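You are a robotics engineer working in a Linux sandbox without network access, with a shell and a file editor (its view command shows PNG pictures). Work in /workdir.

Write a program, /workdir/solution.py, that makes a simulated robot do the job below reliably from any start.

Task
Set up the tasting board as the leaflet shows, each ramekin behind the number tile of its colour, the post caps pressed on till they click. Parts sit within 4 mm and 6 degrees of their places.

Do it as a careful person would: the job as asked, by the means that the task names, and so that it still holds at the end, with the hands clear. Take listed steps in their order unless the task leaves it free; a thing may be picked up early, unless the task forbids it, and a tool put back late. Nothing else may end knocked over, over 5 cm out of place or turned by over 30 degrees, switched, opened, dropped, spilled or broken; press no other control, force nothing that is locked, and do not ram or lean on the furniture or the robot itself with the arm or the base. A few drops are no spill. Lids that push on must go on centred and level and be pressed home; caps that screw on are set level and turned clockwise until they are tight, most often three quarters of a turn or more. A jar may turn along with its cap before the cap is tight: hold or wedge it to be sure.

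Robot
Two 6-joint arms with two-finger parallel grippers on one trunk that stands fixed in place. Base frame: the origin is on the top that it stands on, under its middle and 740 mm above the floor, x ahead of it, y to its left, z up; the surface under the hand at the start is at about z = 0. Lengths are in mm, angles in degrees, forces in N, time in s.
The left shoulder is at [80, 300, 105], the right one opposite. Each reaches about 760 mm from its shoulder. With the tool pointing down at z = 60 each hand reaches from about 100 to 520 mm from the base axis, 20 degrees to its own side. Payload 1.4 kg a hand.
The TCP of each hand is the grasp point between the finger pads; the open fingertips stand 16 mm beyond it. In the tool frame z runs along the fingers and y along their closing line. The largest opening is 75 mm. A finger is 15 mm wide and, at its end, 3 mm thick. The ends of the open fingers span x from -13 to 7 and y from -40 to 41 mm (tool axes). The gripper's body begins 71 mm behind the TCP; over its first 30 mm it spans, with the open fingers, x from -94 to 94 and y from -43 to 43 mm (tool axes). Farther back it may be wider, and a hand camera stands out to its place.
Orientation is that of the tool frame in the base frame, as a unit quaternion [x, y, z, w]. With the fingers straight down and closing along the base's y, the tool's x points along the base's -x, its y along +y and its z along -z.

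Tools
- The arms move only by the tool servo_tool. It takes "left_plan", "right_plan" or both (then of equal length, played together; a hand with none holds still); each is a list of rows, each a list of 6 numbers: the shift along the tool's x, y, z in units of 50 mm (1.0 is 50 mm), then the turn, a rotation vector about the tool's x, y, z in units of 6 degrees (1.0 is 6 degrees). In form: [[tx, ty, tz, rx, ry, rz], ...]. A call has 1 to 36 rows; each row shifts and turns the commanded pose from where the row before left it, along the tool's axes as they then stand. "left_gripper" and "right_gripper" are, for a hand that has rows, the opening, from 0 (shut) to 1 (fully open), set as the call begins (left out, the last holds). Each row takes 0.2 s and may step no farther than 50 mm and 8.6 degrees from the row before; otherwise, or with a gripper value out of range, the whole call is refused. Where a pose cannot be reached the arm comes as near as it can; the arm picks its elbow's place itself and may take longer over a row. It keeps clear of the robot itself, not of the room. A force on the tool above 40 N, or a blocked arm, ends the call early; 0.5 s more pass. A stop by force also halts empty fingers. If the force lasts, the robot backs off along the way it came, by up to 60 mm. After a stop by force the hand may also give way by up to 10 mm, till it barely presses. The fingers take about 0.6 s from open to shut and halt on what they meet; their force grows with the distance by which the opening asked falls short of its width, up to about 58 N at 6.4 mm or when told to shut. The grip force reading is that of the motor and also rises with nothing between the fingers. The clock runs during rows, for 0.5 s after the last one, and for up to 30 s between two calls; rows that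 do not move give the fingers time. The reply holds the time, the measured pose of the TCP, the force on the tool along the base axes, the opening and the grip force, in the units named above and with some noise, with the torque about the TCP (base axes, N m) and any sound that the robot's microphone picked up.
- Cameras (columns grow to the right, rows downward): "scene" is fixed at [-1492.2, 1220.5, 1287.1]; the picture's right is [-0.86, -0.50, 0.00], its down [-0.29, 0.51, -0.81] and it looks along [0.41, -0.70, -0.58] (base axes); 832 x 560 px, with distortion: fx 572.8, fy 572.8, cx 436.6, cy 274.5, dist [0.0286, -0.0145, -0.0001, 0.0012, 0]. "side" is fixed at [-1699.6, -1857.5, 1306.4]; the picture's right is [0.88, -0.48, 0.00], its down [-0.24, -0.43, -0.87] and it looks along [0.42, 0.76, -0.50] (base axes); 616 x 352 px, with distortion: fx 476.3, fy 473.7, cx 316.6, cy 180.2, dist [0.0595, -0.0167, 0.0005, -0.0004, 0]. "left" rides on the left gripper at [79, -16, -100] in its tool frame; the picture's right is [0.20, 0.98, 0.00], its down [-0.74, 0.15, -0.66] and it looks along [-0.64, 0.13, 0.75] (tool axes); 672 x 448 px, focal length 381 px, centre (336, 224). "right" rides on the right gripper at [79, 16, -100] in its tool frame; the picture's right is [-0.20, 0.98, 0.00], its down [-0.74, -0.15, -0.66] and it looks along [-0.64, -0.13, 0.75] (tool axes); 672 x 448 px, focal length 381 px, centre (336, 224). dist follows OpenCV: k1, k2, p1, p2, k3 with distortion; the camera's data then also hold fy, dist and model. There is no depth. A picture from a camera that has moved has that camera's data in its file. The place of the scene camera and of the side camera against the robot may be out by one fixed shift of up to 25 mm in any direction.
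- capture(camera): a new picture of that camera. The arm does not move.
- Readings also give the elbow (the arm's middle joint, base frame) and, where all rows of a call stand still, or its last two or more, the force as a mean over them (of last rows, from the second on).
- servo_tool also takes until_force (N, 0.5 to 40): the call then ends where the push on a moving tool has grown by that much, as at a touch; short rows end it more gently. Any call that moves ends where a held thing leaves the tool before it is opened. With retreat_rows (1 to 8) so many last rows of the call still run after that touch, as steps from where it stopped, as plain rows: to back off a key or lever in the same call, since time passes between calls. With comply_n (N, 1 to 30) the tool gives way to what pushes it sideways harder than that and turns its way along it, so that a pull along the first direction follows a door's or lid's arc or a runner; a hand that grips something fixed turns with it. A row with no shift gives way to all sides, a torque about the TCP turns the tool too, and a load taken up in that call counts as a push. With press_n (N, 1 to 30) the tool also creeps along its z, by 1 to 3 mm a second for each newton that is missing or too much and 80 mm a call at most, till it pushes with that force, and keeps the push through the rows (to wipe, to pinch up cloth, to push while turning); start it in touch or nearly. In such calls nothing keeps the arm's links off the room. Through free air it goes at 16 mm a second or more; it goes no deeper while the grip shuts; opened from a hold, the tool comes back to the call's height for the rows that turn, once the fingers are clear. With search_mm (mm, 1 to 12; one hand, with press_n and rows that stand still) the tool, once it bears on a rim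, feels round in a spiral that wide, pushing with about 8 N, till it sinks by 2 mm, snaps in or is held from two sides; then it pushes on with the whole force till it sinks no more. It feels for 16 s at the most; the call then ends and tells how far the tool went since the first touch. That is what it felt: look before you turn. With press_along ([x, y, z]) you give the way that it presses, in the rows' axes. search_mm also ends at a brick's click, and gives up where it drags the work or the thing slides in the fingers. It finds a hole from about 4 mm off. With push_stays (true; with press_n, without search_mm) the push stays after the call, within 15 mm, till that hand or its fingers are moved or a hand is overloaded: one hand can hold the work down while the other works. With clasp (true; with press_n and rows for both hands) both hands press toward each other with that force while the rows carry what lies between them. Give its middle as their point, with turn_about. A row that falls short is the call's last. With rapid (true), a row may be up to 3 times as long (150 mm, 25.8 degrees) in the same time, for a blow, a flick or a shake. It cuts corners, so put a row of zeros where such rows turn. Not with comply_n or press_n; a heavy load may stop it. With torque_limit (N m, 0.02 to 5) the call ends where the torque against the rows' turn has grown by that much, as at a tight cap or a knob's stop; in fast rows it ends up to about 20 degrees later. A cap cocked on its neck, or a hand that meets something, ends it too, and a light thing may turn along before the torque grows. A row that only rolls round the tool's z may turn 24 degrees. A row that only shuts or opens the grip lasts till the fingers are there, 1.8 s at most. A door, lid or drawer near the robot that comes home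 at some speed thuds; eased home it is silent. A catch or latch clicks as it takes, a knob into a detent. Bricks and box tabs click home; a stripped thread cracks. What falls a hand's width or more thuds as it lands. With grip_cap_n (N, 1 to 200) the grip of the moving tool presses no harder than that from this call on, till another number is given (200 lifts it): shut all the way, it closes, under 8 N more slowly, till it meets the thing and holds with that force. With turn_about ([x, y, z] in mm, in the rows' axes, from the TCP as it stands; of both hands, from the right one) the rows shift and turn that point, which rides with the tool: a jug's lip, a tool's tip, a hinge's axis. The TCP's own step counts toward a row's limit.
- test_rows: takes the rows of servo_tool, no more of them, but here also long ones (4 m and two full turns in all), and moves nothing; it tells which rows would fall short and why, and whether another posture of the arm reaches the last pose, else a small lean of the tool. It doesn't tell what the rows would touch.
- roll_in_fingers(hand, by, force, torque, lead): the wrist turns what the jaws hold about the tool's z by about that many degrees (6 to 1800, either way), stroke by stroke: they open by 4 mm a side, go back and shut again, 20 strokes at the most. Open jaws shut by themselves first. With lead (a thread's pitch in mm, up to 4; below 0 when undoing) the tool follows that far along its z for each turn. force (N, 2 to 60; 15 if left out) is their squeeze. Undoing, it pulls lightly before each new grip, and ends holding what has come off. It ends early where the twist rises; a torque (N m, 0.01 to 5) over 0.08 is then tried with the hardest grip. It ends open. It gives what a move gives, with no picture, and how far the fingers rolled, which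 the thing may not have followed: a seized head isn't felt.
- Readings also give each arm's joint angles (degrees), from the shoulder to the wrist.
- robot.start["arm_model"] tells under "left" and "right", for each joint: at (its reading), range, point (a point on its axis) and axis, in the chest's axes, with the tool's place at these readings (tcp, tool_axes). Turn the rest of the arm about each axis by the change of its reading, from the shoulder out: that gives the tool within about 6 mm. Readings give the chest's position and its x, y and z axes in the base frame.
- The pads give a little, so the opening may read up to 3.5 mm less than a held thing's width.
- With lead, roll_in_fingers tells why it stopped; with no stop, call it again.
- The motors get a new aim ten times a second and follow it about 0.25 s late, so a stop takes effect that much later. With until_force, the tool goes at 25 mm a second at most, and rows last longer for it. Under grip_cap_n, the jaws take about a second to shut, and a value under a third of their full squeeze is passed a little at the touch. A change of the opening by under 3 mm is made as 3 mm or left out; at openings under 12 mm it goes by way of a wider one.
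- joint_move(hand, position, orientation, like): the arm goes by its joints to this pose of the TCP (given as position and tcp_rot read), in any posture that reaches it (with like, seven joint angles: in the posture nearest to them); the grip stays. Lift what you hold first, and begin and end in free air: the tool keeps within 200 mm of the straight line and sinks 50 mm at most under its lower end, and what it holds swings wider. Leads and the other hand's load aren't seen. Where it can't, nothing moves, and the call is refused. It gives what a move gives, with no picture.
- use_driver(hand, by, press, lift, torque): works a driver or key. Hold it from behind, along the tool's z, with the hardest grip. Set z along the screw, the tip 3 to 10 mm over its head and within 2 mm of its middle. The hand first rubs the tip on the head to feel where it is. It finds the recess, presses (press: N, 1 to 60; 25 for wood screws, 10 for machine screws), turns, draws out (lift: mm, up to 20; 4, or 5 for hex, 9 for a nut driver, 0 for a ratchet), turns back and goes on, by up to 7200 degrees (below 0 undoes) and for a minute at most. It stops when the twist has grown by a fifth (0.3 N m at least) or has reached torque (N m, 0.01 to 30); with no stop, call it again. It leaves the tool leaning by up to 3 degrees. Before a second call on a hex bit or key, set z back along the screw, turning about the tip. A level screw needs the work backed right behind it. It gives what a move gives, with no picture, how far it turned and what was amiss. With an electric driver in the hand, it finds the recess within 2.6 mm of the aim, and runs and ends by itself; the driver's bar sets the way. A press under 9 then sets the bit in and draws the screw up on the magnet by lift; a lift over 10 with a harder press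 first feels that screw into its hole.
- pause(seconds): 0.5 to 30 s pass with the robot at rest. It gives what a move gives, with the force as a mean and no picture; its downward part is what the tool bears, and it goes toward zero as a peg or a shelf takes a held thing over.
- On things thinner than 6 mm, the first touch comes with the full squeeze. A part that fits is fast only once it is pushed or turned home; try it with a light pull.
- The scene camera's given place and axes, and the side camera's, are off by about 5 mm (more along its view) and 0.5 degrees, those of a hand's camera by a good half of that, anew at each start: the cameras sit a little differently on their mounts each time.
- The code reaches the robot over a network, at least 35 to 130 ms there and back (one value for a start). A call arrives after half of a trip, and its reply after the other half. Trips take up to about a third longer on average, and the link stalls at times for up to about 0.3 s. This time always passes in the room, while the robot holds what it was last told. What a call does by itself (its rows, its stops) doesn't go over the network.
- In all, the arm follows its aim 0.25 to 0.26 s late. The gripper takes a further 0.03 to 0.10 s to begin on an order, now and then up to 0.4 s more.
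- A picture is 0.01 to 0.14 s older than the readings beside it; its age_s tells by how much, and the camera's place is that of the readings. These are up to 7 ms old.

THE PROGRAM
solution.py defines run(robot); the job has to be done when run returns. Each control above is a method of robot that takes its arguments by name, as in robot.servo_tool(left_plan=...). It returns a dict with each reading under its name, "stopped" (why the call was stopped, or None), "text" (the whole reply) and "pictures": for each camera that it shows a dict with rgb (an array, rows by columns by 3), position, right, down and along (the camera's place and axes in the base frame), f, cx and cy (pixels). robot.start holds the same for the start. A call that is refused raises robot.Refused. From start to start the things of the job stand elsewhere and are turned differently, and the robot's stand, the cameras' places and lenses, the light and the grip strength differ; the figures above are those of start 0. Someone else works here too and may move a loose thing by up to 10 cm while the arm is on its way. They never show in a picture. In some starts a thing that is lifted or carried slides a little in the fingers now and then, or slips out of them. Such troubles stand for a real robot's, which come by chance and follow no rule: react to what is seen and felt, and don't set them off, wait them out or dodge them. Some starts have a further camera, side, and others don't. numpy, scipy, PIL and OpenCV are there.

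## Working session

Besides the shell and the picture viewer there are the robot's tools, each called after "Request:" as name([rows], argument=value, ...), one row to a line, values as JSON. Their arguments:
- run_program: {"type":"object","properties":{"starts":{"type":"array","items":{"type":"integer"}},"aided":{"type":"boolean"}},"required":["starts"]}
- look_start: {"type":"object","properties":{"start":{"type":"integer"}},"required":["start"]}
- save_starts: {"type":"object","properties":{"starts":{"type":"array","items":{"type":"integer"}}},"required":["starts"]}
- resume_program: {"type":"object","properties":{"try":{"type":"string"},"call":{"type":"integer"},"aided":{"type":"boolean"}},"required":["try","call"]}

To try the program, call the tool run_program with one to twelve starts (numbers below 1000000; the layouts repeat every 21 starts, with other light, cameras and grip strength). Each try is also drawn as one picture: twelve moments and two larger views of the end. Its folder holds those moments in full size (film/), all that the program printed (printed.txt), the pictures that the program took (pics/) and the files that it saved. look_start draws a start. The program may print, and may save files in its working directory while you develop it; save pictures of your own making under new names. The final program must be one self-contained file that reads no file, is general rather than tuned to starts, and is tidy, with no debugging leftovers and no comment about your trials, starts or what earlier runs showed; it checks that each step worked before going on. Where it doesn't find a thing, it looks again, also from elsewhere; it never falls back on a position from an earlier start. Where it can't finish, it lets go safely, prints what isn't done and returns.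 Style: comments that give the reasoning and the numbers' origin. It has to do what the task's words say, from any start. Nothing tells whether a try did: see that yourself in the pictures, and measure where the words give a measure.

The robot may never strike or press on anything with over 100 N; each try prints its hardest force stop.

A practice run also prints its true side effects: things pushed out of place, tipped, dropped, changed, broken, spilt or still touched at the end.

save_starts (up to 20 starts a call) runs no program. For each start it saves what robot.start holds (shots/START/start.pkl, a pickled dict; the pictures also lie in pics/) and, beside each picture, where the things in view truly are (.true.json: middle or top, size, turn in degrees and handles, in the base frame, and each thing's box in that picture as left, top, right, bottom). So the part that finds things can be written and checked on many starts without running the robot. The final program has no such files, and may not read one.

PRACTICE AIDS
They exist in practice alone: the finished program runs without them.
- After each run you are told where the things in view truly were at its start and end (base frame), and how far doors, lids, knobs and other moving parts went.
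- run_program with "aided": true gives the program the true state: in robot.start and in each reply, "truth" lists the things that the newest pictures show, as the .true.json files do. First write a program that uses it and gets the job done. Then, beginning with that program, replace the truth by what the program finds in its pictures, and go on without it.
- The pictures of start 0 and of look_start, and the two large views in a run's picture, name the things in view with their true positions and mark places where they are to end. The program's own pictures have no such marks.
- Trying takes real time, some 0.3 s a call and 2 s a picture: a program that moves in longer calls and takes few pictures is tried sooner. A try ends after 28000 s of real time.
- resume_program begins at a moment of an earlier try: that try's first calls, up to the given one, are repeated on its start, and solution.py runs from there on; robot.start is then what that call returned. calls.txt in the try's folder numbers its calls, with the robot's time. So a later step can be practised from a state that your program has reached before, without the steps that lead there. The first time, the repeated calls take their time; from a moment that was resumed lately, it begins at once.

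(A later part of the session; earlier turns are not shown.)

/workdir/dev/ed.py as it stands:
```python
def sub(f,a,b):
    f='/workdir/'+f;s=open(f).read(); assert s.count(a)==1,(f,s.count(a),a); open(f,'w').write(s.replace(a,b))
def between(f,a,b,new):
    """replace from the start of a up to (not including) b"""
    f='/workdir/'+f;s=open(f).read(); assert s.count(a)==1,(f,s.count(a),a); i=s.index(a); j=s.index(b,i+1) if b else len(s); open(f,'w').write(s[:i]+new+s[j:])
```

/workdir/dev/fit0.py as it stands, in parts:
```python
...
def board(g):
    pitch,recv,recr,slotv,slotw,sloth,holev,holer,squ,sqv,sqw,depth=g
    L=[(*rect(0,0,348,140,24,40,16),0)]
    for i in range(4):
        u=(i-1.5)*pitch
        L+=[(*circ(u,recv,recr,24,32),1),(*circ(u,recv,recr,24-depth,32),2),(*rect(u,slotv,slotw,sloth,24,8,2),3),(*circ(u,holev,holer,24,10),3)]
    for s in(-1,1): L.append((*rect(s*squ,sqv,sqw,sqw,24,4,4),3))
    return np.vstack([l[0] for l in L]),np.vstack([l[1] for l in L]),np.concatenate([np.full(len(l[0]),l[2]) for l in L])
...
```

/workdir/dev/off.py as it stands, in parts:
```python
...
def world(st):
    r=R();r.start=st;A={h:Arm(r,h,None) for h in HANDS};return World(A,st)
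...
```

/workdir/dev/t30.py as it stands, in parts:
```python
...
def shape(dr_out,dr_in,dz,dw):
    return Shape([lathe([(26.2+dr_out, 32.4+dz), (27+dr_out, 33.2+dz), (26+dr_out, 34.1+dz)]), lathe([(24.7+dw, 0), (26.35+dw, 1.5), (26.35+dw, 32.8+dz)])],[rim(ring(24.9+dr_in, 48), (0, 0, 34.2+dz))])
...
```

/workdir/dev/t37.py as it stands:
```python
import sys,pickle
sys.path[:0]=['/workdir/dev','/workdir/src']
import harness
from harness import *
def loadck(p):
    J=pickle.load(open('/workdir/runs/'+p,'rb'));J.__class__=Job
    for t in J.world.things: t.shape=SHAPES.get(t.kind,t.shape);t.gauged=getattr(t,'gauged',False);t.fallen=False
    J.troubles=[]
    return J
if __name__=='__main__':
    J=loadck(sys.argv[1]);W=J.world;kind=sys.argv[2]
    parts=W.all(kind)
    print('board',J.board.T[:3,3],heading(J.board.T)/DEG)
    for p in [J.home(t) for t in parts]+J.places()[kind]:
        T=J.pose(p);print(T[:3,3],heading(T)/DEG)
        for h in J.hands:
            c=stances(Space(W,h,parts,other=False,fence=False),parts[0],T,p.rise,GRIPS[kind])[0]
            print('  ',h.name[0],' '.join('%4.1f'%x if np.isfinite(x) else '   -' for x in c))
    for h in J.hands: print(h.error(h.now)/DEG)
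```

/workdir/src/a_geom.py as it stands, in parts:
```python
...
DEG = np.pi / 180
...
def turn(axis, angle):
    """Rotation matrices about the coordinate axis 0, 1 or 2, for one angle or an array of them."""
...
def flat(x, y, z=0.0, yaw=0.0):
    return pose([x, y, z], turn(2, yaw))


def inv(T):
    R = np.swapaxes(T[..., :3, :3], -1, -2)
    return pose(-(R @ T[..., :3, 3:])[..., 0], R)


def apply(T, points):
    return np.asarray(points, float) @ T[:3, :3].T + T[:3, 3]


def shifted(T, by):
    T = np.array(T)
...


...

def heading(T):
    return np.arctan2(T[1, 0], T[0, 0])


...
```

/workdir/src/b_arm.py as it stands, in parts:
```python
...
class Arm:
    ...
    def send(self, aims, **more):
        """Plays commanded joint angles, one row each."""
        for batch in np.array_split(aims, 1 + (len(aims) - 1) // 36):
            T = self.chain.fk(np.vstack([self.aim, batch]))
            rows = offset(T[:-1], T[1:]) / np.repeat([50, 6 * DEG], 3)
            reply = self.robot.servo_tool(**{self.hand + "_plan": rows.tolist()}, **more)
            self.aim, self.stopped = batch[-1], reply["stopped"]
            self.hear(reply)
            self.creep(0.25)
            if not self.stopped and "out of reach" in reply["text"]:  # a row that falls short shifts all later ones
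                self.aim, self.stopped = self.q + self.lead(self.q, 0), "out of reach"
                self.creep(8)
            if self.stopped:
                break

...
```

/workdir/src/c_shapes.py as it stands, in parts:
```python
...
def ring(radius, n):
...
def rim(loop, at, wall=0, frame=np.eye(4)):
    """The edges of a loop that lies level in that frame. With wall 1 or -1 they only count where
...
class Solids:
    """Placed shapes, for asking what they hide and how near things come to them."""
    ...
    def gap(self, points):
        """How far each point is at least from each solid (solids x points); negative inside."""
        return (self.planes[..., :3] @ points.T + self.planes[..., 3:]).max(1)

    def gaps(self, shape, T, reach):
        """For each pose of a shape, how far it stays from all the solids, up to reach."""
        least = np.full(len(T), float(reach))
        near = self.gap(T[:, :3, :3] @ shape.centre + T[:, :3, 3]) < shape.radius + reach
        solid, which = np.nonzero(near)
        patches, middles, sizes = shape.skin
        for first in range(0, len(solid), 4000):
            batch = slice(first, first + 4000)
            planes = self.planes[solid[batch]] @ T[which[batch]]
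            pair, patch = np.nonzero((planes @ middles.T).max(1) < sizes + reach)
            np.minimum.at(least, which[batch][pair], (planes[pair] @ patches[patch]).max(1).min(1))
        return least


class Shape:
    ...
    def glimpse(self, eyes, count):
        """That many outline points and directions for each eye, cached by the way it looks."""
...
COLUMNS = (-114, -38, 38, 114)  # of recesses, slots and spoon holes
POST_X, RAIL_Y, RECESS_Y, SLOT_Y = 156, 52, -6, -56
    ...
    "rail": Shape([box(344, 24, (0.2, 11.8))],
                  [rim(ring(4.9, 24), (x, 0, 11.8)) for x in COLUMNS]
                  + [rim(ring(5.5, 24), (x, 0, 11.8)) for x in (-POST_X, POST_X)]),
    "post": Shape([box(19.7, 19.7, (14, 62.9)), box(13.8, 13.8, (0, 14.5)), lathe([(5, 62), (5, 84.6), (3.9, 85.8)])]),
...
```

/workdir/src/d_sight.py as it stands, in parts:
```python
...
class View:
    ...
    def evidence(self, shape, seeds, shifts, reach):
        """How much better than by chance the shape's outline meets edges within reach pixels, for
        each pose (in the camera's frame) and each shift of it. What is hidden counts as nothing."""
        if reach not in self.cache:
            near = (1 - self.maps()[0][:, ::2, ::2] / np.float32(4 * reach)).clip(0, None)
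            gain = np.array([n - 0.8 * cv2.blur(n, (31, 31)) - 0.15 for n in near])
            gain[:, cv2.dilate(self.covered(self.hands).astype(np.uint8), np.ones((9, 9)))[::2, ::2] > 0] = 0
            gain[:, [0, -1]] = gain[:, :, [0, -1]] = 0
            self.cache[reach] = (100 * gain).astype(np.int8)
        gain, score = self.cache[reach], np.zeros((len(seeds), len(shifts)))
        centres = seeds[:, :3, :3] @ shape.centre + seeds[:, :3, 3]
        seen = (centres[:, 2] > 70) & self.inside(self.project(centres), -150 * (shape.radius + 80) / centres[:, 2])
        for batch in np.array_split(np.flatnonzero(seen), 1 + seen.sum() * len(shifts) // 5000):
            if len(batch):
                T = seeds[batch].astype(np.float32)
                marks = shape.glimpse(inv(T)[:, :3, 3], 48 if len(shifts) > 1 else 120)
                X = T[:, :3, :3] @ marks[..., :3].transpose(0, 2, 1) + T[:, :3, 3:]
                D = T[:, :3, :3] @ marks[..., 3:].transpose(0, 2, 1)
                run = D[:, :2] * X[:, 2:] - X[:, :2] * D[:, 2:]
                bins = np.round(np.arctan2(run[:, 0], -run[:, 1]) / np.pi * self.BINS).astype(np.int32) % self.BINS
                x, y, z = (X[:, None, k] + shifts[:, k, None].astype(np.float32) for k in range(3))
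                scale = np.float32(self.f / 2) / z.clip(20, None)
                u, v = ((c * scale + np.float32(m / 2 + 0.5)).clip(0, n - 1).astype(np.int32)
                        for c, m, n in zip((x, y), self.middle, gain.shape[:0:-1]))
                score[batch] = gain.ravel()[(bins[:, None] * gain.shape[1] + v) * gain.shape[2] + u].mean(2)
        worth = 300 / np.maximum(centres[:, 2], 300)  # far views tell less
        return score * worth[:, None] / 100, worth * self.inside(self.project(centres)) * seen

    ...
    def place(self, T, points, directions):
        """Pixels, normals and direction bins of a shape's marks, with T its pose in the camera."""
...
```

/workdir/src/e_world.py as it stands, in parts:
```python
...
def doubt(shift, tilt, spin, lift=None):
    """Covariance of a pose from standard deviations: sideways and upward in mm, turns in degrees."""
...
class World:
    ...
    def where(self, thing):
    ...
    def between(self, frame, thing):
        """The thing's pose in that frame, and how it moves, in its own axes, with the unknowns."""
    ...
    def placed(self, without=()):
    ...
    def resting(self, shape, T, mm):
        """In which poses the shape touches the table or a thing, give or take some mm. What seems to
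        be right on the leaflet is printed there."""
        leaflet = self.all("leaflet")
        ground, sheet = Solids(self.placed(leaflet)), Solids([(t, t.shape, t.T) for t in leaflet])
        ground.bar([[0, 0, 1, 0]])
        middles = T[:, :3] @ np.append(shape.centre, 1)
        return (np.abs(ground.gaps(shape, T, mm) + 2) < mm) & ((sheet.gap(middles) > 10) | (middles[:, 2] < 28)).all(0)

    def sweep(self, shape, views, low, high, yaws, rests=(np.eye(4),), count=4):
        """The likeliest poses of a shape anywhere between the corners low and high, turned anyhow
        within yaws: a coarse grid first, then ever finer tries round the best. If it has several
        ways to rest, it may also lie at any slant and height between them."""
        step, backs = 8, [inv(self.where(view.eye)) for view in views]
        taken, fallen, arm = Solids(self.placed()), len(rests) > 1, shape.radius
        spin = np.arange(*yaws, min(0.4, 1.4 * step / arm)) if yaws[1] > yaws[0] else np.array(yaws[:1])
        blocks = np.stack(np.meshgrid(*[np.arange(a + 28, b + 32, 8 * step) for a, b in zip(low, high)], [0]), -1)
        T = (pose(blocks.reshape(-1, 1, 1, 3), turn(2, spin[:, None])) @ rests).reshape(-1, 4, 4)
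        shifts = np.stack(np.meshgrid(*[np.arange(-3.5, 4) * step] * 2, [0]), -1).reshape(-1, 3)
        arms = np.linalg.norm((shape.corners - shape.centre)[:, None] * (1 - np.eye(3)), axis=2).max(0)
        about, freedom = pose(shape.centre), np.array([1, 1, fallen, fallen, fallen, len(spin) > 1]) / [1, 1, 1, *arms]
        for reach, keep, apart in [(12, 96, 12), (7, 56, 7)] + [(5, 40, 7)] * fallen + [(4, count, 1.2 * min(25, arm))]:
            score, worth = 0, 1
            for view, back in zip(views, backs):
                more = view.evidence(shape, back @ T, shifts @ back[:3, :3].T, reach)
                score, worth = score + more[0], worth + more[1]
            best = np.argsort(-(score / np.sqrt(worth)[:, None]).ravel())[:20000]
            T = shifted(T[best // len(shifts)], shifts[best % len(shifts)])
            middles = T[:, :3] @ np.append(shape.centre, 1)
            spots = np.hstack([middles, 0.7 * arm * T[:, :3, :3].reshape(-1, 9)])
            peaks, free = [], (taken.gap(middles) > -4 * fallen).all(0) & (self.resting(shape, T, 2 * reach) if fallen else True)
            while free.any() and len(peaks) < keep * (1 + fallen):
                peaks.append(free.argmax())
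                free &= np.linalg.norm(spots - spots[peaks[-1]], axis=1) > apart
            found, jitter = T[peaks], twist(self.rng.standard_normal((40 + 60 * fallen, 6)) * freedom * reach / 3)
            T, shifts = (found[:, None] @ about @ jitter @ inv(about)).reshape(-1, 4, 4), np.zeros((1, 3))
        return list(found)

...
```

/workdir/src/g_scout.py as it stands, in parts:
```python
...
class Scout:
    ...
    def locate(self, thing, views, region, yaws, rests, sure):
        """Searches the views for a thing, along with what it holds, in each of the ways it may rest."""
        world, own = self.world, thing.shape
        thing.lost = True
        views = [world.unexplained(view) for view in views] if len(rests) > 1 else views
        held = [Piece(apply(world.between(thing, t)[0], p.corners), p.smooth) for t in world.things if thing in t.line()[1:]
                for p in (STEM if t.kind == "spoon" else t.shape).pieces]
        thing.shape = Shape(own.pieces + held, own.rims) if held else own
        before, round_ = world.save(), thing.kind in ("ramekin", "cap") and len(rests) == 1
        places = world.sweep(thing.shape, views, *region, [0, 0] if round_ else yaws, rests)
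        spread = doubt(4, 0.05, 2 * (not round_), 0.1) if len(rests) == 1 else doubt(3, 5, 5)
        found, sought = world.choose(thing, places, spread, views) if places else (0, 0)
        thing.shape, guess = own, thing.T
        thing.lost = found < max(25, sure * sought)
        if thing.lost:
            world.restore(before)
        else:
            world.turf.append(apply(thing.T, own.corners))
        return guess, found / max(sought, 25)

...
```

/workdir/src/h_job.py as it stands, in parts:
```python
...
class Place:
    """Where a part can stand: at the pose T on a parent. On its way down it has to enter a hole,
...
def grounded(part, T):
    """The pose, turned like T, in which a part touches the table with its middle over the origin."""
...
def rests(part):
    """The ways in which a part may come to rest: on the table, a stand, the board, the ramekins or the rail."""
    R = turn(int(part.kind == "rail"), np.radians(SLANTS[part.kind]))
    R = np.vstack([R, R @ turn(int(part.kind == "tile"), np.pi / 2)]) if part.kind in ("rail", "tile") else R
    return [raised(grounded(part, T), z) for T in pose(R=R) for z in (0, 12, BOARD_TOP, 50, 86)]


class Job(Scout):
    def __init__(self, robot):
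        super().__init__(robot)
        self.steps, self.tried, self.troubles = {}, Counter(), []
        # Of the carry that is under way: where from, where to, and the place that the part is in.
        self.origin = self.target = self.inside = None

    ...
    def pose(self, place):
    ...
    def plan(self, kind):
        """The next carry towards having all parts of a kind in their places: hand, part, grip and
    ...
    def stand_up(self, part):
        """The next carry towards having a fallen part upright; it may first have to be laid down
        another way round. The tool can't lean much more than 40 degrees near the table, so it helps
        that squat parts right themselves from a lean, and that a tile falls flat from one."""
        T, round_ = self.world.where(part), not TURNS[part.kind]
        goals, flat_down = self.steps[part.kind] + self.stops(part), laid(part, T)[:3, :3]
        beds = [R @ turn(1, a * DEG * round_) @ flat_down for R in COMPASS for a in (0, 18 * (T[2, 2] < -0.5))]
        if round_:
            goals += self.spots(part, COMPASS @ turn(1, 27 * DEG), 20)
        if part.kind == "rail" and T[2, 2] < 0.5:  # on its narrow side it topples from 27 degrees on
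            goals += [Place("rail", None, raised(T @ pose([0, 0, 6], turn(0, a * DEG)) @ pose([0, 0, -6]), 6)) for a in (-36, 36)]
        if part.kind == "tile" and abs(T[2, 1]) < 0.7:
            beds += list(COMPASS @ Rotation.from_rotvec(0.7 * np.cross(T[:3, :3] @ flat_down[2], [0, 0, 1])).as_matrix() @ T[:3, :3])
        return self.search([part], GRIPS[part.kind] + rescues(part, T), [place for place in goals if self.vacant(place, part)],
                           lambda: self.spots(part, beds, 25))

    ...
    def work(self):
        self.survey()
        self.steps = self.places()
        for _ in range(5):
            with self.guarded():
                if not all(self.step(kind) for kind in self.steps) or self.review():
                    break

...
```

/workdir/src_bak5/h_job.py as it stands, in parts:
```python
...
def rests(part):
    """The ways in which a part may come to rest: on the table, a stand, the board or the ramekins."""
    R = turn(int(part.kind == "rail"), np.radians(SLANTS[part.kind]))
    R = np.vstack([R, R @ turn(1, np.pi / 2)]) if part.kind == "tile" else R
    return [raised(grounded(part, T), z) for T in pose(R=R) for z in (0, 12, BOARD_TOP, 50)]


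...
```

```bash
cd /workdir/dev && cat > e1.py <<'E'
from ed import *
sub('src/c_shapes.py','''        return (self.planes[..., :3] @ points.T + self.planes[..., 3:]).max(1)''','''        return (self.planes @ np.column_stack([points, np.ones(len(points))]).T).max(1)''')
sub('src/c_shapes.py','''        for first in range(0, len(solid), 4000):
            batch = slice(first, first + 4000)
''','''        for batch in batches(np.arange(len(solid)), 20000 // len(patches)):
''')
sub('src/a_geom.py','''def heading(T):''','''def batches(rows, most):
    """The rows in equal batches of at most that many."""
    return np.array_split(rows, 1 + (len(rows) - 1) // most) if len(rows) else []


def heading(T):''')
sub('src/b_arm.py','np.array_split(aims, 1 + (len(aims) - 1) // 36)','batches(aims, 36)')
between('src/d_sight.py','        for batch in np.array_split(np.flatnonzero(seen)','        worth = 300','''        for batch in batches(np.flatnonzero(seen), 5000 // len(shifts)):
            T = seeds[batch].astype(np.float32)
            marks = shape.glimpse(inv(T)[:, :3, 3], 48 if len(shifts) > 1 else 120)
            X = T[:, :3, :3] @ marks[..., :3].transpose(0, 2, 1) + T[:, :3, 3:]
            D = T[:, :3, :3] @ marks[..., 3:].transpose(0, 2, 1)
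            run = D[:, :2] * X[:, 2:] - X[:, :2] * D[:, 2:]
            bins = np.round(np.arctan2(run[:, 0], -run[:, 1]) / np.pi * self.BINS).astype(np.int32) % self.BINS
            x, y, z = (X[:, None, k] + shifts[:, k, None].astype(np.float32) for k in range(3))
            scale = np.float32(self.f / 2) / z.clip(20, None)
            u, v = ((c * scale + np.float32(m / 2 + 0.5)).clip(0, n - 1).astype(np.int32)
                    for c, m, n in zip((x, y), self.middle, gain.shape[:0:-1]))
            score[batch] = gain.ravel()[(bins[:, None] * gain.shape[1] + v) * gain.shape[2] + u].mean(2)
''')
sub('src/e_world.py','''    def sweep(self''','''    def rate(self, shape, views, T, shifts, reach):
        """How well the views together bear out each of the poses with each of the shifts."""
        score, worth = 0, 1
        for view in views:
            back = inv(self.where(view.eye))
            more = view.evidence(shape, back @ T, shifts @ back[:3, :3].T, reach)
            score, worth = score + more[0], worth + more[1]
        return (score / np.sqrt(worth)[:, None]).astype(np.float16)  # there may be 40 million of them

    def sweep(self''')
sub('src/e_world.py','''        step, backs = 8, [inv(self.where(view.eye)) for view in views]
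        taken, fallen, arm = Solids(self.placed()), len(rests) > 1, shape.radius
''','''        step, taken, fallen, arm = 8, Solids(self.placed()), len(rests) > 1, shape.radius
''')
between('src/e_world.py','''            score, worth = 0, 1
            for view, back in zip''','            middles = T[:, :3] @ np.append(shape.centre, 1)\n            spots','''            score = np.vstack([self.rate(shape, views, batch, shifts, reach) for batch in batches(T, 20000)])
            top = np.argsort(-score.max(1))[:20000]
            best = np.argsort(-score[top].ravel())[:20000]
            T = shifted(T[top[best // len(shifts)]], shifts[best % len(shifts)])
''')
E
python3 e1.py; cd /workdir; for s in 58 60 61 63 64 65 66 54 55 57 70 73; do echo "== $s"; grep -E "seek rail|  at |TRUE rail" runs/028_start$s/log.txt | grep -A2 "seek rail" | cut -c1-170; done; cat dev/t69.py | head -20
```

```text
== 58
245 seek rail
== 60
268 seek rail
274     TRUE rail [ -41.63 -248.78    6.  ] yaw -18.0 tilt 0 est [ -39.84 -250.51    6.74] 162.5 axis [ 0. -0.  1.]
274     at [149.39  20.23   6.28] axis [-0.01 -0.    1.  ]
291 seek rail
297     TRUE rail [-12.64 -88.3   12.  ] yaw -3.0 tilt 90 est [-12.26 -88.95  12.28] -3.0 axis [-0.05 -1.   -0.01]
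297     at [313.16  25.76  12.11] axis [-0.99 -0.16 -0.01]
== 61
246 seek rail
252     TRUE rail [  77.68 -114.19    6.  ] yaw 176.0 tilt 0 est [  77.89 -111.71    4.52] -4.0 axis [-0.01 -0.41  0.91]
252     at [332.92 -75.23   4.58] axis [-0.4  -0.09  0.91]
== 63
317 seek rail
325     TRUE rail [13.45 -4.92 56.  ] yaw -1.0 tilt 0 est [14.04 -5.12 56.14] -1.2 axis [0. 0. 1.]
325     at [446.9   17.89  56.13] axis [-0.  0.  1.]
342 seek rail
358     TRUE rail [ 5.72 33.53 36.  ] yaw 0.0 tilt 90 est [-0.46 34.43 36.21] 179.8 axis [0.   1.   0.02]
358     at [483.94  37.49  36.22] axis [0.99 0.13 0.02]
== 64
311 seek rail
== 65
290 seek rail
298     TRUE rail [-126.41 -160.75   13.  ] yaw -9.0 tilt 133 est [-125.84 -162.1    13.07] -9.0 axis [0.11 0.7  0.71]
298     at [291.73  43.93  12.75] axis [ 0.67 -0.22  0.71]
== 66
217 seek rail
== 54
== 55
== 57
237 seek rail
243     TRUE rail [ -11. -109.    6.] yaw 0.0 tilt 0 est [ -12.31 -108.71    6.53] 179.5 axis [-0. -0.  1.]
243     at [338.61  21.11   6.29] axis [-0.01  0.    1.  ]
260 seek rail
266     at [335.69  22.12   6.18] axis [-0.01  0.    1.  ]
== 70
== 73
# last truth of unplaced parts in a run, in board frame
import sys,pickle,numpy as np
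sys.path[:0]=['/workdir/src']
from a_geom import *
np.set_printoptions(precision=0,suppress=True)
def recs(r):
    with open('/workdir/runs/%s/rec.pkl'%r,'rb') as f:
        while 1:
            try: yield pickle.load(f)
            except EOFError: return
if __name__=='__main__':
  r,name,a,b=sys.argv[1:5];n=-1;B=None
  for call,k,rep in recs(r):
    if isinstance(rep,str): continue
    n+=1
    T=rep.get('truth') or [];T=T.get('things',[]) if isinstance(T,dict) else T
    for t in T:
        if t['name']=='tasting board': B=flat(*t['centre'][:2],0,t['yaw']*DEG)
    if call=='capture' and int(a)<=n<=int(b):
        print(n,[(apply(inv(B),t['centre']),t.get('tilt')) for t in T if name in t['name'] and 'stand' not in t['name'] and 'rail' not in t['name'][-4:]])
```

```bash
cd /workdir/dev && cat > e2.py <<'E'
from ed import *
sub('src/c_shapes.py','''                  [rim(ring(4.9, 24), (x, 0, 11.8)) for x in COLUMNS]
                  + [rim(ring(5.5, 24), (x, 0, 11.8)) for x in (-POST_X, POST_X)]),''','''                  [rim(ring(4.9 if x in COLUMNS else 5.5, 24), (x, 0, 5.8), 0, pose([0, 0, 6], turn(0, face)))
                   for x in (-POST_X, *COLUMNS, POST_X) for face in (0, np.pi)]),''')
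sub('src/g_scout.py','''        spread = doubt(4, 0.05, 2 * (not round_), 0.1) if''','''        if thing.kind == "rail" and len(rests) > 1:  # a coarse search hardly tells which of its sides is up
            places += [T @ pose(own.centre, turn(0, roll - np.arctan2(T[2, 1], T[2, 2]))) @ pose(-own.centre)
                       for T in places for roll in (0, np.pi / 2)]
        spread = doubt(4, 0.05, 2 * (not round_), 0.1) if''')
sub('src/h_job.py','''    R = np.vstack([R, R @ turn(int(part.kind == "tile"), np.pi / 2)]) if part.kind in ("rail", "tile") else R
''','''    R = np.vstack([R, R @ turn(1, np.pi / 2)]) if part.kind == "tile" else R
''')
between('src/h_job.py','''        if part.kind == "rail" and T[2, 2] < 0.5:''','''        if part.kind == "tile" and abs(T[2, 1])''','''        if part.kind == "rail":  # from its narrow side it topples at 27 degrees; the fingertips need 6 mm under it
            goals += [Place("rail", None, flat(*U[:2, 3], 6 * bool(roll), heading(U)) @ grounded(part, pose(R=turn(0, roll * DEG))))
                      for U in [T, self.first[part]] + [place.T for place in goals[1:7]] for roll in (-126, -54, 0, 54, 126)]
''')
sub('src/h_job.py','''        self.steps = self.places()
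''','''        self.steps, self.first = self.places(), {thing: thing.T for thing in self.world.things}
''')
sub('src/h_job.py','''        self.steps, self.tried, self.troubles = {}, Counter(), []''','''        self.steps, self.first, self.tried, self.troubles = {}, {}, Counter(), []''')
E
python3 e2.py; cat > t74.py <<'E'
from t37 import *
import resource
C=[('60',274,6,[-41.6,-248.8,6],0),('60',297,6,[-12.6,-88.3,12],90),('61',252,6,[77.7,-114.2,6],0),('63',325,8,[13.4,-4.9,56],0),('63',358,16,[5.7,33.5,36],90),('65',298,8,[-126.4,-160.8,13],133),('57',243,6,[-11,-109,6],0)]
reach=int(sys.argv[1])
for s,n,k,c,tilt in C[:int(sys.argv[2])]:
  for m in (1,2,3):
    J=loadck('028_start%s/ck/%ds.pkl'%(s,n));W=J.world;p=W.all('rail')[0]
    views=J.views[-k//2:][:m] if m<3 else J.views[-2:];t0=time.time();cw=apply(J.board.T,c);r=reach if m<3 else 28
    T,share=J.locate(p,views,cw[:2]+(20 if m<3 else 4)+np.array([[-r,-r],[r,r]]),[-np.pi,np.pi],rests(p),0.1)
    print(s,n,m,'share %.2f'%share,'err',apply(inv(J.board.T)@T,p.shape.centre)-c,'tilt %.0f'%(np.arccos(T[2,2])/DEG),tilt,'t %.0f'%(time.time()-t0),'MB',resource.getrusage(0).ru_maxrss//1024,flush=True)
E
export OMP_NUM_THREADS=1; python3 t74.py 130 9 > /tmp/a.txt & python3 t74.py 330 1; wait; cat /tmp/a.txt
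```

```text
60 274 1 share 0.96 err [ 1.59 -0.69  2.38] tilt 0 0 t 7 MB 401
60 274 2 share 0.94 err [ 2.1  -1.63  0.82] tilt 1 0 t 13 MB 445
60 274 3 share 0.93 err [ 1.75 -1.71  0.99] tilt 1 0 t 4 MB 445
60 274 1 share 0.96 err [ 3.51 -2.47 -1.09] tilt 0 0 t 5 MB 253
60 274 2 share 0.94 err [ 2.11 -1.63  0.82] tilt 1 0 t 8 MB 342
60 274 3 share 0.92 err [ 1.74 -1.71  0.98] tilt 1 0 t 4 MB 342
60 297 1 share 0.82 err [-84.41 137.21  78.14] tilt 33 90 t 5 MB 342
60 297 2 share 0.85 err [ 0.26 -0.74  0.62] tilt 92 90 t 9 MB 343
60 297 3 share 0.45 err [-23.14  43.21  51.73] tilt 7 90 t 6 MB 343
61 252 1 share 0.86 err [-3.96 -0.65  4.96] tilt 1 0 t 6 MB 344
61 252 2 share 0.94 err [-0.27 -0.68  0.31] tilt 0 0 t 10 MB 409
61 252 3 share 0.96 err [-0.21 -0.72  0.21] tilt 1 0 t 6 MB 409
63 325 1 share 0.54 err [-108.99  181.93    9.72] tilt 22 0 t 5 MB 409
63 325 2 share 0.93 err [ 0.62 -0.13  0.12] tilt 1 0 t 9 MB 453
63 325 3 share 0.85 err [ 0.65 -0.23  0.15] tilt 0 0 t 6 MB 453
63 358 1 share 0.49 err [-92.78 172.21  23.17] tilt 19 90 t 4 MB 453
63 358 2 share 0.69 err [ 45.19 193.49  11.8 ] tilt 19 90 t 7 MB 453
63 358 3 share 0.48 err [ 7.53 -0.84 63.77] tilt 6 90 t 5 MB 453
65 298 1 share 0.70 err [-153.49  -72.42   66.97] tilt 27 133 t 4 MB 469
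65 298 2 share 0.88 err [ 0.75 -1.92  0.29] tilt 49 133 t 7 MB 496
65 298 3 share 0.92 err [ 0.54 -1.3   0.07] tilt 45 133 t 5 MB 496
57 243 1 share 0.89 err [-1.15  0.33  0.28] tilt 0 0 t 6 MB 496
57 243 2 share 0.92 err [-1.25  0.26  0.52] tilt 1 0 t 9 MB 496
57 243 3 share 0.95 err [-1.33  0.31  0.59] tilt 1 0 t 5 MB 509
```

```bash
cd /workdir/dev && cat > e3.py <<'E'
from ed import *
sub('src/h_job.py','''    R = np.vstack([R, R @ turn(1, np.pi / 2)]) if part.kind == "tile" else R
''','''    R = np.vstack([R, {"tile": R @ turn(1, np.pi / 2), "rail": R[:3] @ turn(0, np.pi / 2)}.get(part.kind, R[:0])])  # on a side edge
''')
E
python3 e3.py; sed -i 's/J=loadck/import gc;J=W=p=views=None;gc.collect();J=loadck/' t74.py; cat > t75.py <<'E'
from t37 import *
for s,n in (('60',297),('63',358),('65',298)):
    J=loadck('028_start%s/ck/%ds.pkl'%(s,n));W=J.world;p=W.all('rail')[0]
    f=sorted(x for x in os.listdir('/workdir/runs/028_start%s/ck'%s))[0]
    J0=loadck('028_start%s/ck/%s'%(s,f));J.first={p:J0.world.all('rail')[0].T};t0=time.time()
    try:
        h,_,g,pl=J.plan('rail');print(s,h.name,g.name,g.low,apply(inv(J.board.T),pl.T[:3,3]),pl.T[:3,2],time.time()-t0)
    except Trouble as e: print(s,e,time.time()-t0)
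E
export OMP_NUM_THREADS=1; python3 t74.py 130 9 > /tmp/a.txt & python3 t74.py 330 1; python3 t75.py; wait; cat /tmp/a.txt
```

```text
60 274 1 share 0.95 err [ 1.97 -1.04  1.66] tilt 0 0 t 9 MB 465
60 274 2 share 0.94 err [ 2.11 -1.63  0.82] tilt 1 0 t 18 MB 493
60 274 3 share 0.92 err [ 1.73 -1.69  1.01] tilt 1 0 t 5 MB 493
60 right (11.6, 270, 9, 0) False [ 176.   -188.43   22.76] [-0.79 -0.17 -0.59] 1.7603816986083984
63 right (11.6, 90, 36, 0) False [   0.74 -111.16   15.73] [0.81 0.08 0.59] 1.8331539630889893
65 left (11.6, 270, 0, 0) False [-127.25 -171.06   15.92] [ 0.77 -0.26  0.59] 1.6920201778411865
60 274 1 share 0.96 err [ 2.53 -1.63  0.57] tilt 0 0 t 5 MB 287
60 274 2 share 0.94 err [ 2.11 -1.63  0.82] tilt 1 0 t 9 MB 310
60 274 3 share 0.93 err [ 1.73 -1.72  0.99] tilt 1 0 t 4 MB 320
60 297 1 share 0.94 err [ 0.47 -1.45  1.69] tilt 93 90 t 6 MB 326
60 297 2 share 0.86 err [ 0.24 -0.75  0.64] tilt 92 90 t 12 MB 329
60 297 3 share 0.89 err [ 0.38 -0.69  0.41] tilt 89 90 t 7 MB 329
61 252 1 share 0.88 err [ 0.03 -0.33  0.25] tilt 4 0 t 7 MB 329
61 252 2 share 0.94 err [-0.24 -0.67  0.28] tilt 0 0 t 13 MB 336
61 252 3 share 0.96 err [-0.21 -0.72  0.22] tilt 1 0 t 7 MB 336
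63 325 1 share 0.65 err [-92.65 168.68  16.24] tilt 26 0 t 6 MB 336
63 325 2 share 0.93 err [ 0.62 -0.16  0.13] tilt 1 0 t 10 MB 336
63 325 3 share 0.87 err [-0.87  1.58 -3.04] tilt 24 0 t 7 MB 336
63 358 1 share 0.55 err [ 33.21 198.46  19.13] tilt 17 90 t 5 MB 336
63 358 2 share 0.63 err [ 62.54 197.71  10.12] tilt 19 90 t 9 MB 336
63 358 3 share 0.97 err [20.15  0.81  1.79] tilt 88 90 t 7 MB 336
65 298 1 share 0.70 err [-150.44  -76.13   68.49] tilt 28 133 t 5 MB 336
65 298 2 share 0.87 err [ 0.71 -1.91  0.21] tilt 49 133 t 9 MB 336
65 298 3 share 0.92 err [ 0.53 -1.31  0.07] tilt 45 133 t 5 MB 336
57 243 1 share 0.90 err [-1.16  0.3   0.3 ] tilt 0 0 t 7 MB 336
57 243 2 share 0.92 err [-1.25  0.26  0.52] tilt 1 0 t 12 MB 336
57 243 3 share 0.96 err [-1.32  0.29  0.59] tilt 1 0 t 7 MB 336
```

```bash
cd /workdir/dev && python3 - <<'E'
from ed import *
sub('src/g_scout.py','''            places += [T @ pose(own.centre, turn(0, roll - np.arctan2(T[2, 1], T[2, 2]))) @ pose(-own.centre)
                       for''','''            places = [T @ pose(own.centre, turn(0, roll - np.arctan2(T[2, 1], T[2, 2]))) @ pose(-own.centre)
                      for''')
E
sed -i 's/C\[:int(sys.argv\[2\])\]/C[int(sys.argv[2]):int(sys.argv[3])]/' t74.py
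export OMP_NUM_THREADS=1; python3 t74.py 130 0 3 > /tmp/a.txt & python3 t74.py 130 3 7;  wait; cat /tmp/a.txt
```

```text
63 325 1 share 0.89 err [ 0.16 -0.77  0.88] tilt 1 0 t 6 MB 250
63 325 2 share 0.93 err [ 0.63 -0.12  0.11] tilt 1 0 t 9 MB 316
63 325 3 share 0.84 err [ 0.67 -0.22  0.12] tilt 0 0 t 7 MB 316
63 358 1 share 0.44 err [  7.52 180.85  19.01] tilt 19 90 t 5 MB 319
63 358 2 share 0.66 err [ 27.03 195.03  11.72] tilt 19 90 t 8 MB 319
63 358 3 share 0.96 err [9.41 0.84 1.59] tilt 88 90 t 6 MB 319
65 298 1 share 0.66 err [-137.18   38.1    81.93] tilt 94 133 t 5 MB 319
65 298 2 share 0.67 err [-137.73   38.28   81.92] tilt 94 133 t 9 MB 319
65 298 3 share 0.38 err [ 0.92  0.44 -0.77] tilt 25 133 t 5 MB 319
57 243 1 share 0.89 err [-1.1   0.34  0.3 ] tilt 0 0 t 7 MB 319
57 243 2 share 0.92 err [-1.22  0.26  0.53] tilt 1 0 t 11 MB 339
57 243 3 share 0.96 err [-1.33  0.29  0.59] tilt 1 0 t 5 MB 339
60 274 1 share 0.96 err [ 2.49 -1.53  0.74] tilt 0 0 t 5 MB 298
60 274 2 share 0.94 err [ 2.1  -1.64  0.84] tilt 1 0 t 9 MB 304
60 274 3 share 0.92 err [ 1.74 -1.71  0.98] tilt 1 0 t 4 MB 313
60 297 1 share 0.94 err [ 0.39 -1.3   1.47] tilt 93 90 t 6 MB 326
60 297 2 share 0.85 err [ 0.29 -0.77  0.65] tilt 88 90 t 11 MB 334
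60 297 3 share 0.89 err [ 0.38 -0.69  0.4 ] tilt 89 90 t 6 MB 334
61 252 1 share 0.88 err [-0.54 -0.64  0.95] tilt 0 0 t 7 MB 334
61 252 2 share 0.94 err [-0.27 -0.69  0.31] tilt 0 0 t 12 MB 345
61 252 3 share 0.96 err [-0.21 -0.72  0.22] tilt 1 0 t 6 MB 345
```

```bash
cd /workdir/dev && python3 - <<'E'
from ed import *
sub('src/g_scout.py','''for roll in (0, np.pi / 2)]''','''for roll in np.radians([-45, 0, 45, 90])]''')
E
export OMP_NUM_THREADS=1; python3 t74.py 130 0 3 > /tmp/a.txt & python3 t74.py 130 3 7;  wait; cat /tmp/a.txt; grep -n -B12 -A25 -m1 -- "-> 3.6" ../runs/028_start54/log.txt | cut -c1-190
```

```text
63 325 1 share 0.89 err [ 0.16 -0.77  0.88] tilt 1 0 t 6 MB 257
63 325 2 share 0.93 err [ 0.64 -0.13  0.11] tilt 1 0 t 10 MB 333
63 325 3 share 0.84 err [ 0.64 -0.22  0.14] tilt 0 0 t 8 MB 336
63 358 1 share 0.48 err [  6.59 196.11  23.89] tilt 20 90 t 5 MB 336
63 358 2 share 0.63 err [ 28.11 194.52  11.9 ] tilt 19 90 t 8 MB 340
63 358 3 share 0.96 err [9.45 0.83 1.68] tilt 88 90 t 7 MB 343
65 298 1 share 0.70 err [-149.18  -78.32   69.33] tilt 27 133 t 5 MB 343
65 298 2 share 0.87 err [ 0.64 -1.89  0.14] tilt 49 133 t 10 MB 343
65 298 3 share 0.91 err [ 0.56 -1.25  0.01] tilt 45 133 t 7 MB 343
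57 243 1 share 0.89 err [-1.17  0.32  0.33] tilt 0 0 t 8 MB 343
57 243 2 share 0.91 err [-1.24  0.26  0.52] tilt 1 0 t 12 MB 343
57 243 3 share 0.95 err [-1.32  0.29  0.58] tilt 1 0 t 7 MB 343
60 274 1 share 0.96 err [ 2.51 -1.55  0.71] tilt 0 0 t 6 MB 297
60 274 2 share 0.94 err [ 2.1  -1.64  0.84] tilt 1 0 t 10 MB 307
60 274 3 share 0.92 err [ 1.74 -1.71  0.98] tilt 1 0 t 6 MB 308
60 297 1 share 0.94 err [ 0.49 -1.43  1.64] tilt 93 90 t 6 MB 327
60 297 2 share 0.85 err [ 0.28 -0.77  0.65] tilt 88 90 t 12 MB 337
60 297 3 share 0.88 err [ 0.38 -0.69  0.4 ] tilt 89 90 t 8 MB 337
61 252 1 share 0.87 err [-0.54 -0.61  0.88] tilt 0 0 t 8 MB 337
61 252 2 share 0.94 err [-0.28 -0.68  0.31] tilt 0 0 t 13 MB 337
61 252 3 share 0.96 err [-0.21 -0.72  0.21] tilt 1 0 t 7 MB 337
93- 56   LOOK l board:80/102 ramekin0:112/141 ramekin2:84/120 ramekin3:39/49  
94- 57   l follow n2 dq[-0.12  1.55  3.74 -5.9   0.18  0.03] err[0.04 0.14 0.01 0.18 0.16 0.03] F [ 0  0 -2] 
95- 58   LOOK l board:64/86 ramekin0:118/142 ramekin2:62/95 ramekin3:12/15  
96- 59   l follow n1 dq[-0.1   0.22  0.73 -1.27 -0.3  -0.01] err[ 0.02 -0.21  0.58 -0.52 -0.11 -0.15] F [-4  1 -1] 
97- 60   l follow n1 dq[-0.01  0.2  -0.62  0.63  0.23  0.15] err[ 0.01  0.08 -0.37  0.57 -0.03  0.11] F [1 0 1] 
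98- 61   l grip (0, 60) -> 52.1 F [ 3 -1  1] 
99- 61 put left ramekin0 at[-114.   -6.   16.]
100- 62   l follow n1 dq[ 0.01 -0.66 -1.88  2.51  0.    0.01] err[-0.06  0.25  0.29 -0.   -0.05  0.  ] F [-1  0 -6] E[40.83 133.95 -6.95 | 0.09 0.63 -0.00]
101- 63   l ease  F [1 0 0] E[40.32 133.66 -7.96 | 0.12 0.75 0.00]
102- 63   travel left 0
103- 66     TROUBLE DEVDROP
104- 66 MISHAP DEVDROP
105: 67 l grip (0, 60) -> 3.6 F [0 0 5] 
106- 67 unload left ramekin0
107- 68   LOOK l board:222/247 spoonS:42/47 spoon:23/27 ramekin1:61/80 postS:18/19 ramekin0:17/134!  
108- 68   inspect ramekin0
109- 69     r follow n3 dq[ 58.33  20.42  23.21 -63.46  -7.06 -14.7 ] err[-0.05  0.19  0.06  0.94  0.13 -0.01] F [-1  1 -1] 
110- 70     LOOK r board:109/112 rail:100/106 tile2:48/48 tileS:37/45 cap:37/37 ramekin1:42/53 tile0:18/20 ramekin0:26/53!  
111- 71     r follow n5 dq[-34.87  17.85 -38.45  41.94 -40.26 -51.53] err[-0.14  0.56  0.77 -0.25  0.08 -0.36] F [ 1  1 -1] 
112- 72     LOOK r board:111/123(s19) rail:57/80 cap:43/43 ramekin1:66/76 tile2:16/18 tileS:12/14 ramekin0:27/78!(s15)  
113- 72   inspect -> 0.49
114- 72   put left ramekin0 at[-114.   -6.   16.]
115- 72     travel left 0
116- 73       l follow n1 dq[-0.15 -0.38 -0.06 -0.38  0.52 -0.35] err[ 0.17  0.26 -0.01  0.24 -0.    0.24] F [ 3 -1  0] E[-1.11 1.27 18.44 | 0.02 0.40 -0.00]
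117- 74     LOOK l board:216/241 spoonS:41/47 spoon:26/29 ramekin1:61/78 postS:21/22 ramekin0:33/132! spoon:9/9! E[-1.44 0.72 17.84 | -0.08 0.51 -0.00] sig[2.91 3.57 3.2 ]
118- 74       truth in board [-131.01   12.37   42.  ] yaw -27.0 est [-115.29   -6.75   50.89]
119- 75     l follow n1 dq[ 0.    0.    0.   -0.81  0.09 -0.7 ] err[-0.04  0.02 -0.05  0.66 -0.18 -0.04] F [ 4 -2  2] E[-1.03 0.16 17.94 | -0.14 0.46 -0.00]
120- 76     l follow n1 dq[ 0.    0.    0.   -0.66 -0.12 -0.7 ] err[ 0.06 -0.01  0.05  0.38 -0.12 -0.17] F [ 2 -2  2] E[-0.12 0.43 17.87 | -0.10 0.27 0.00]
121- 77     LOOK l board:217/240 spoonS:38/44 spoon:30/31 ramekin1:62/79 postS:12/13 ramekin0:32/137! E[0.05 0.43 17.78 | -0.14 0.25 -0.00] sig[3.05 3.53 3.25]
122- 77       truth in board [-131.01   12.37   42.  ] yaw -25.0 est [-114.36   -5.67   50.83]
123- 78     l follow n1 dq[ 0.    0.    0.   -0.43 -0.02 -0.7 ] err[ 0.05  0.01 -0.02  0.34 -0.02  0.21] F [ 4 -1  2] E[0.42 0.41 17.82 | -0.20 0.18 0.00]
124- 79     l follow n1 dq[ 0.    0.    0.   -0.35 -0.03 -0.7 ] err[-0.02 -0.01  0.01  0.15 -0.12 -0.13] F [ 4 -3  2] E[1.13 0.10 17.88 | -0.21 0.03 -0.00]
125- 79     peck left ramekin0 at[-114.   -6.   16.] 8
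126- 80       l follow n1 dq[0.   2.72 0.   0.   0.   0.  ] err[-0.05 -2.11 -0.4   0.31  0.15  0.01] F [-8  7  7] E[1.66 -0.59 15.76 | -0.33 0.39 -0.00]
127- 80     peck -> False
128- 80     peck left ramekin0 at[-114.   -6.   16.] 8
129- 81       l follow n1 dq[0.   2.36 0.   0.   0.   0.  ] err[-0.02 -2.32 -0.05  0.02  0.   -0.01] F [-7  6  8] E[1.80 -0.71 15.72 | -0.33 0.40 -0.00]
130- 81     peck -> False
```

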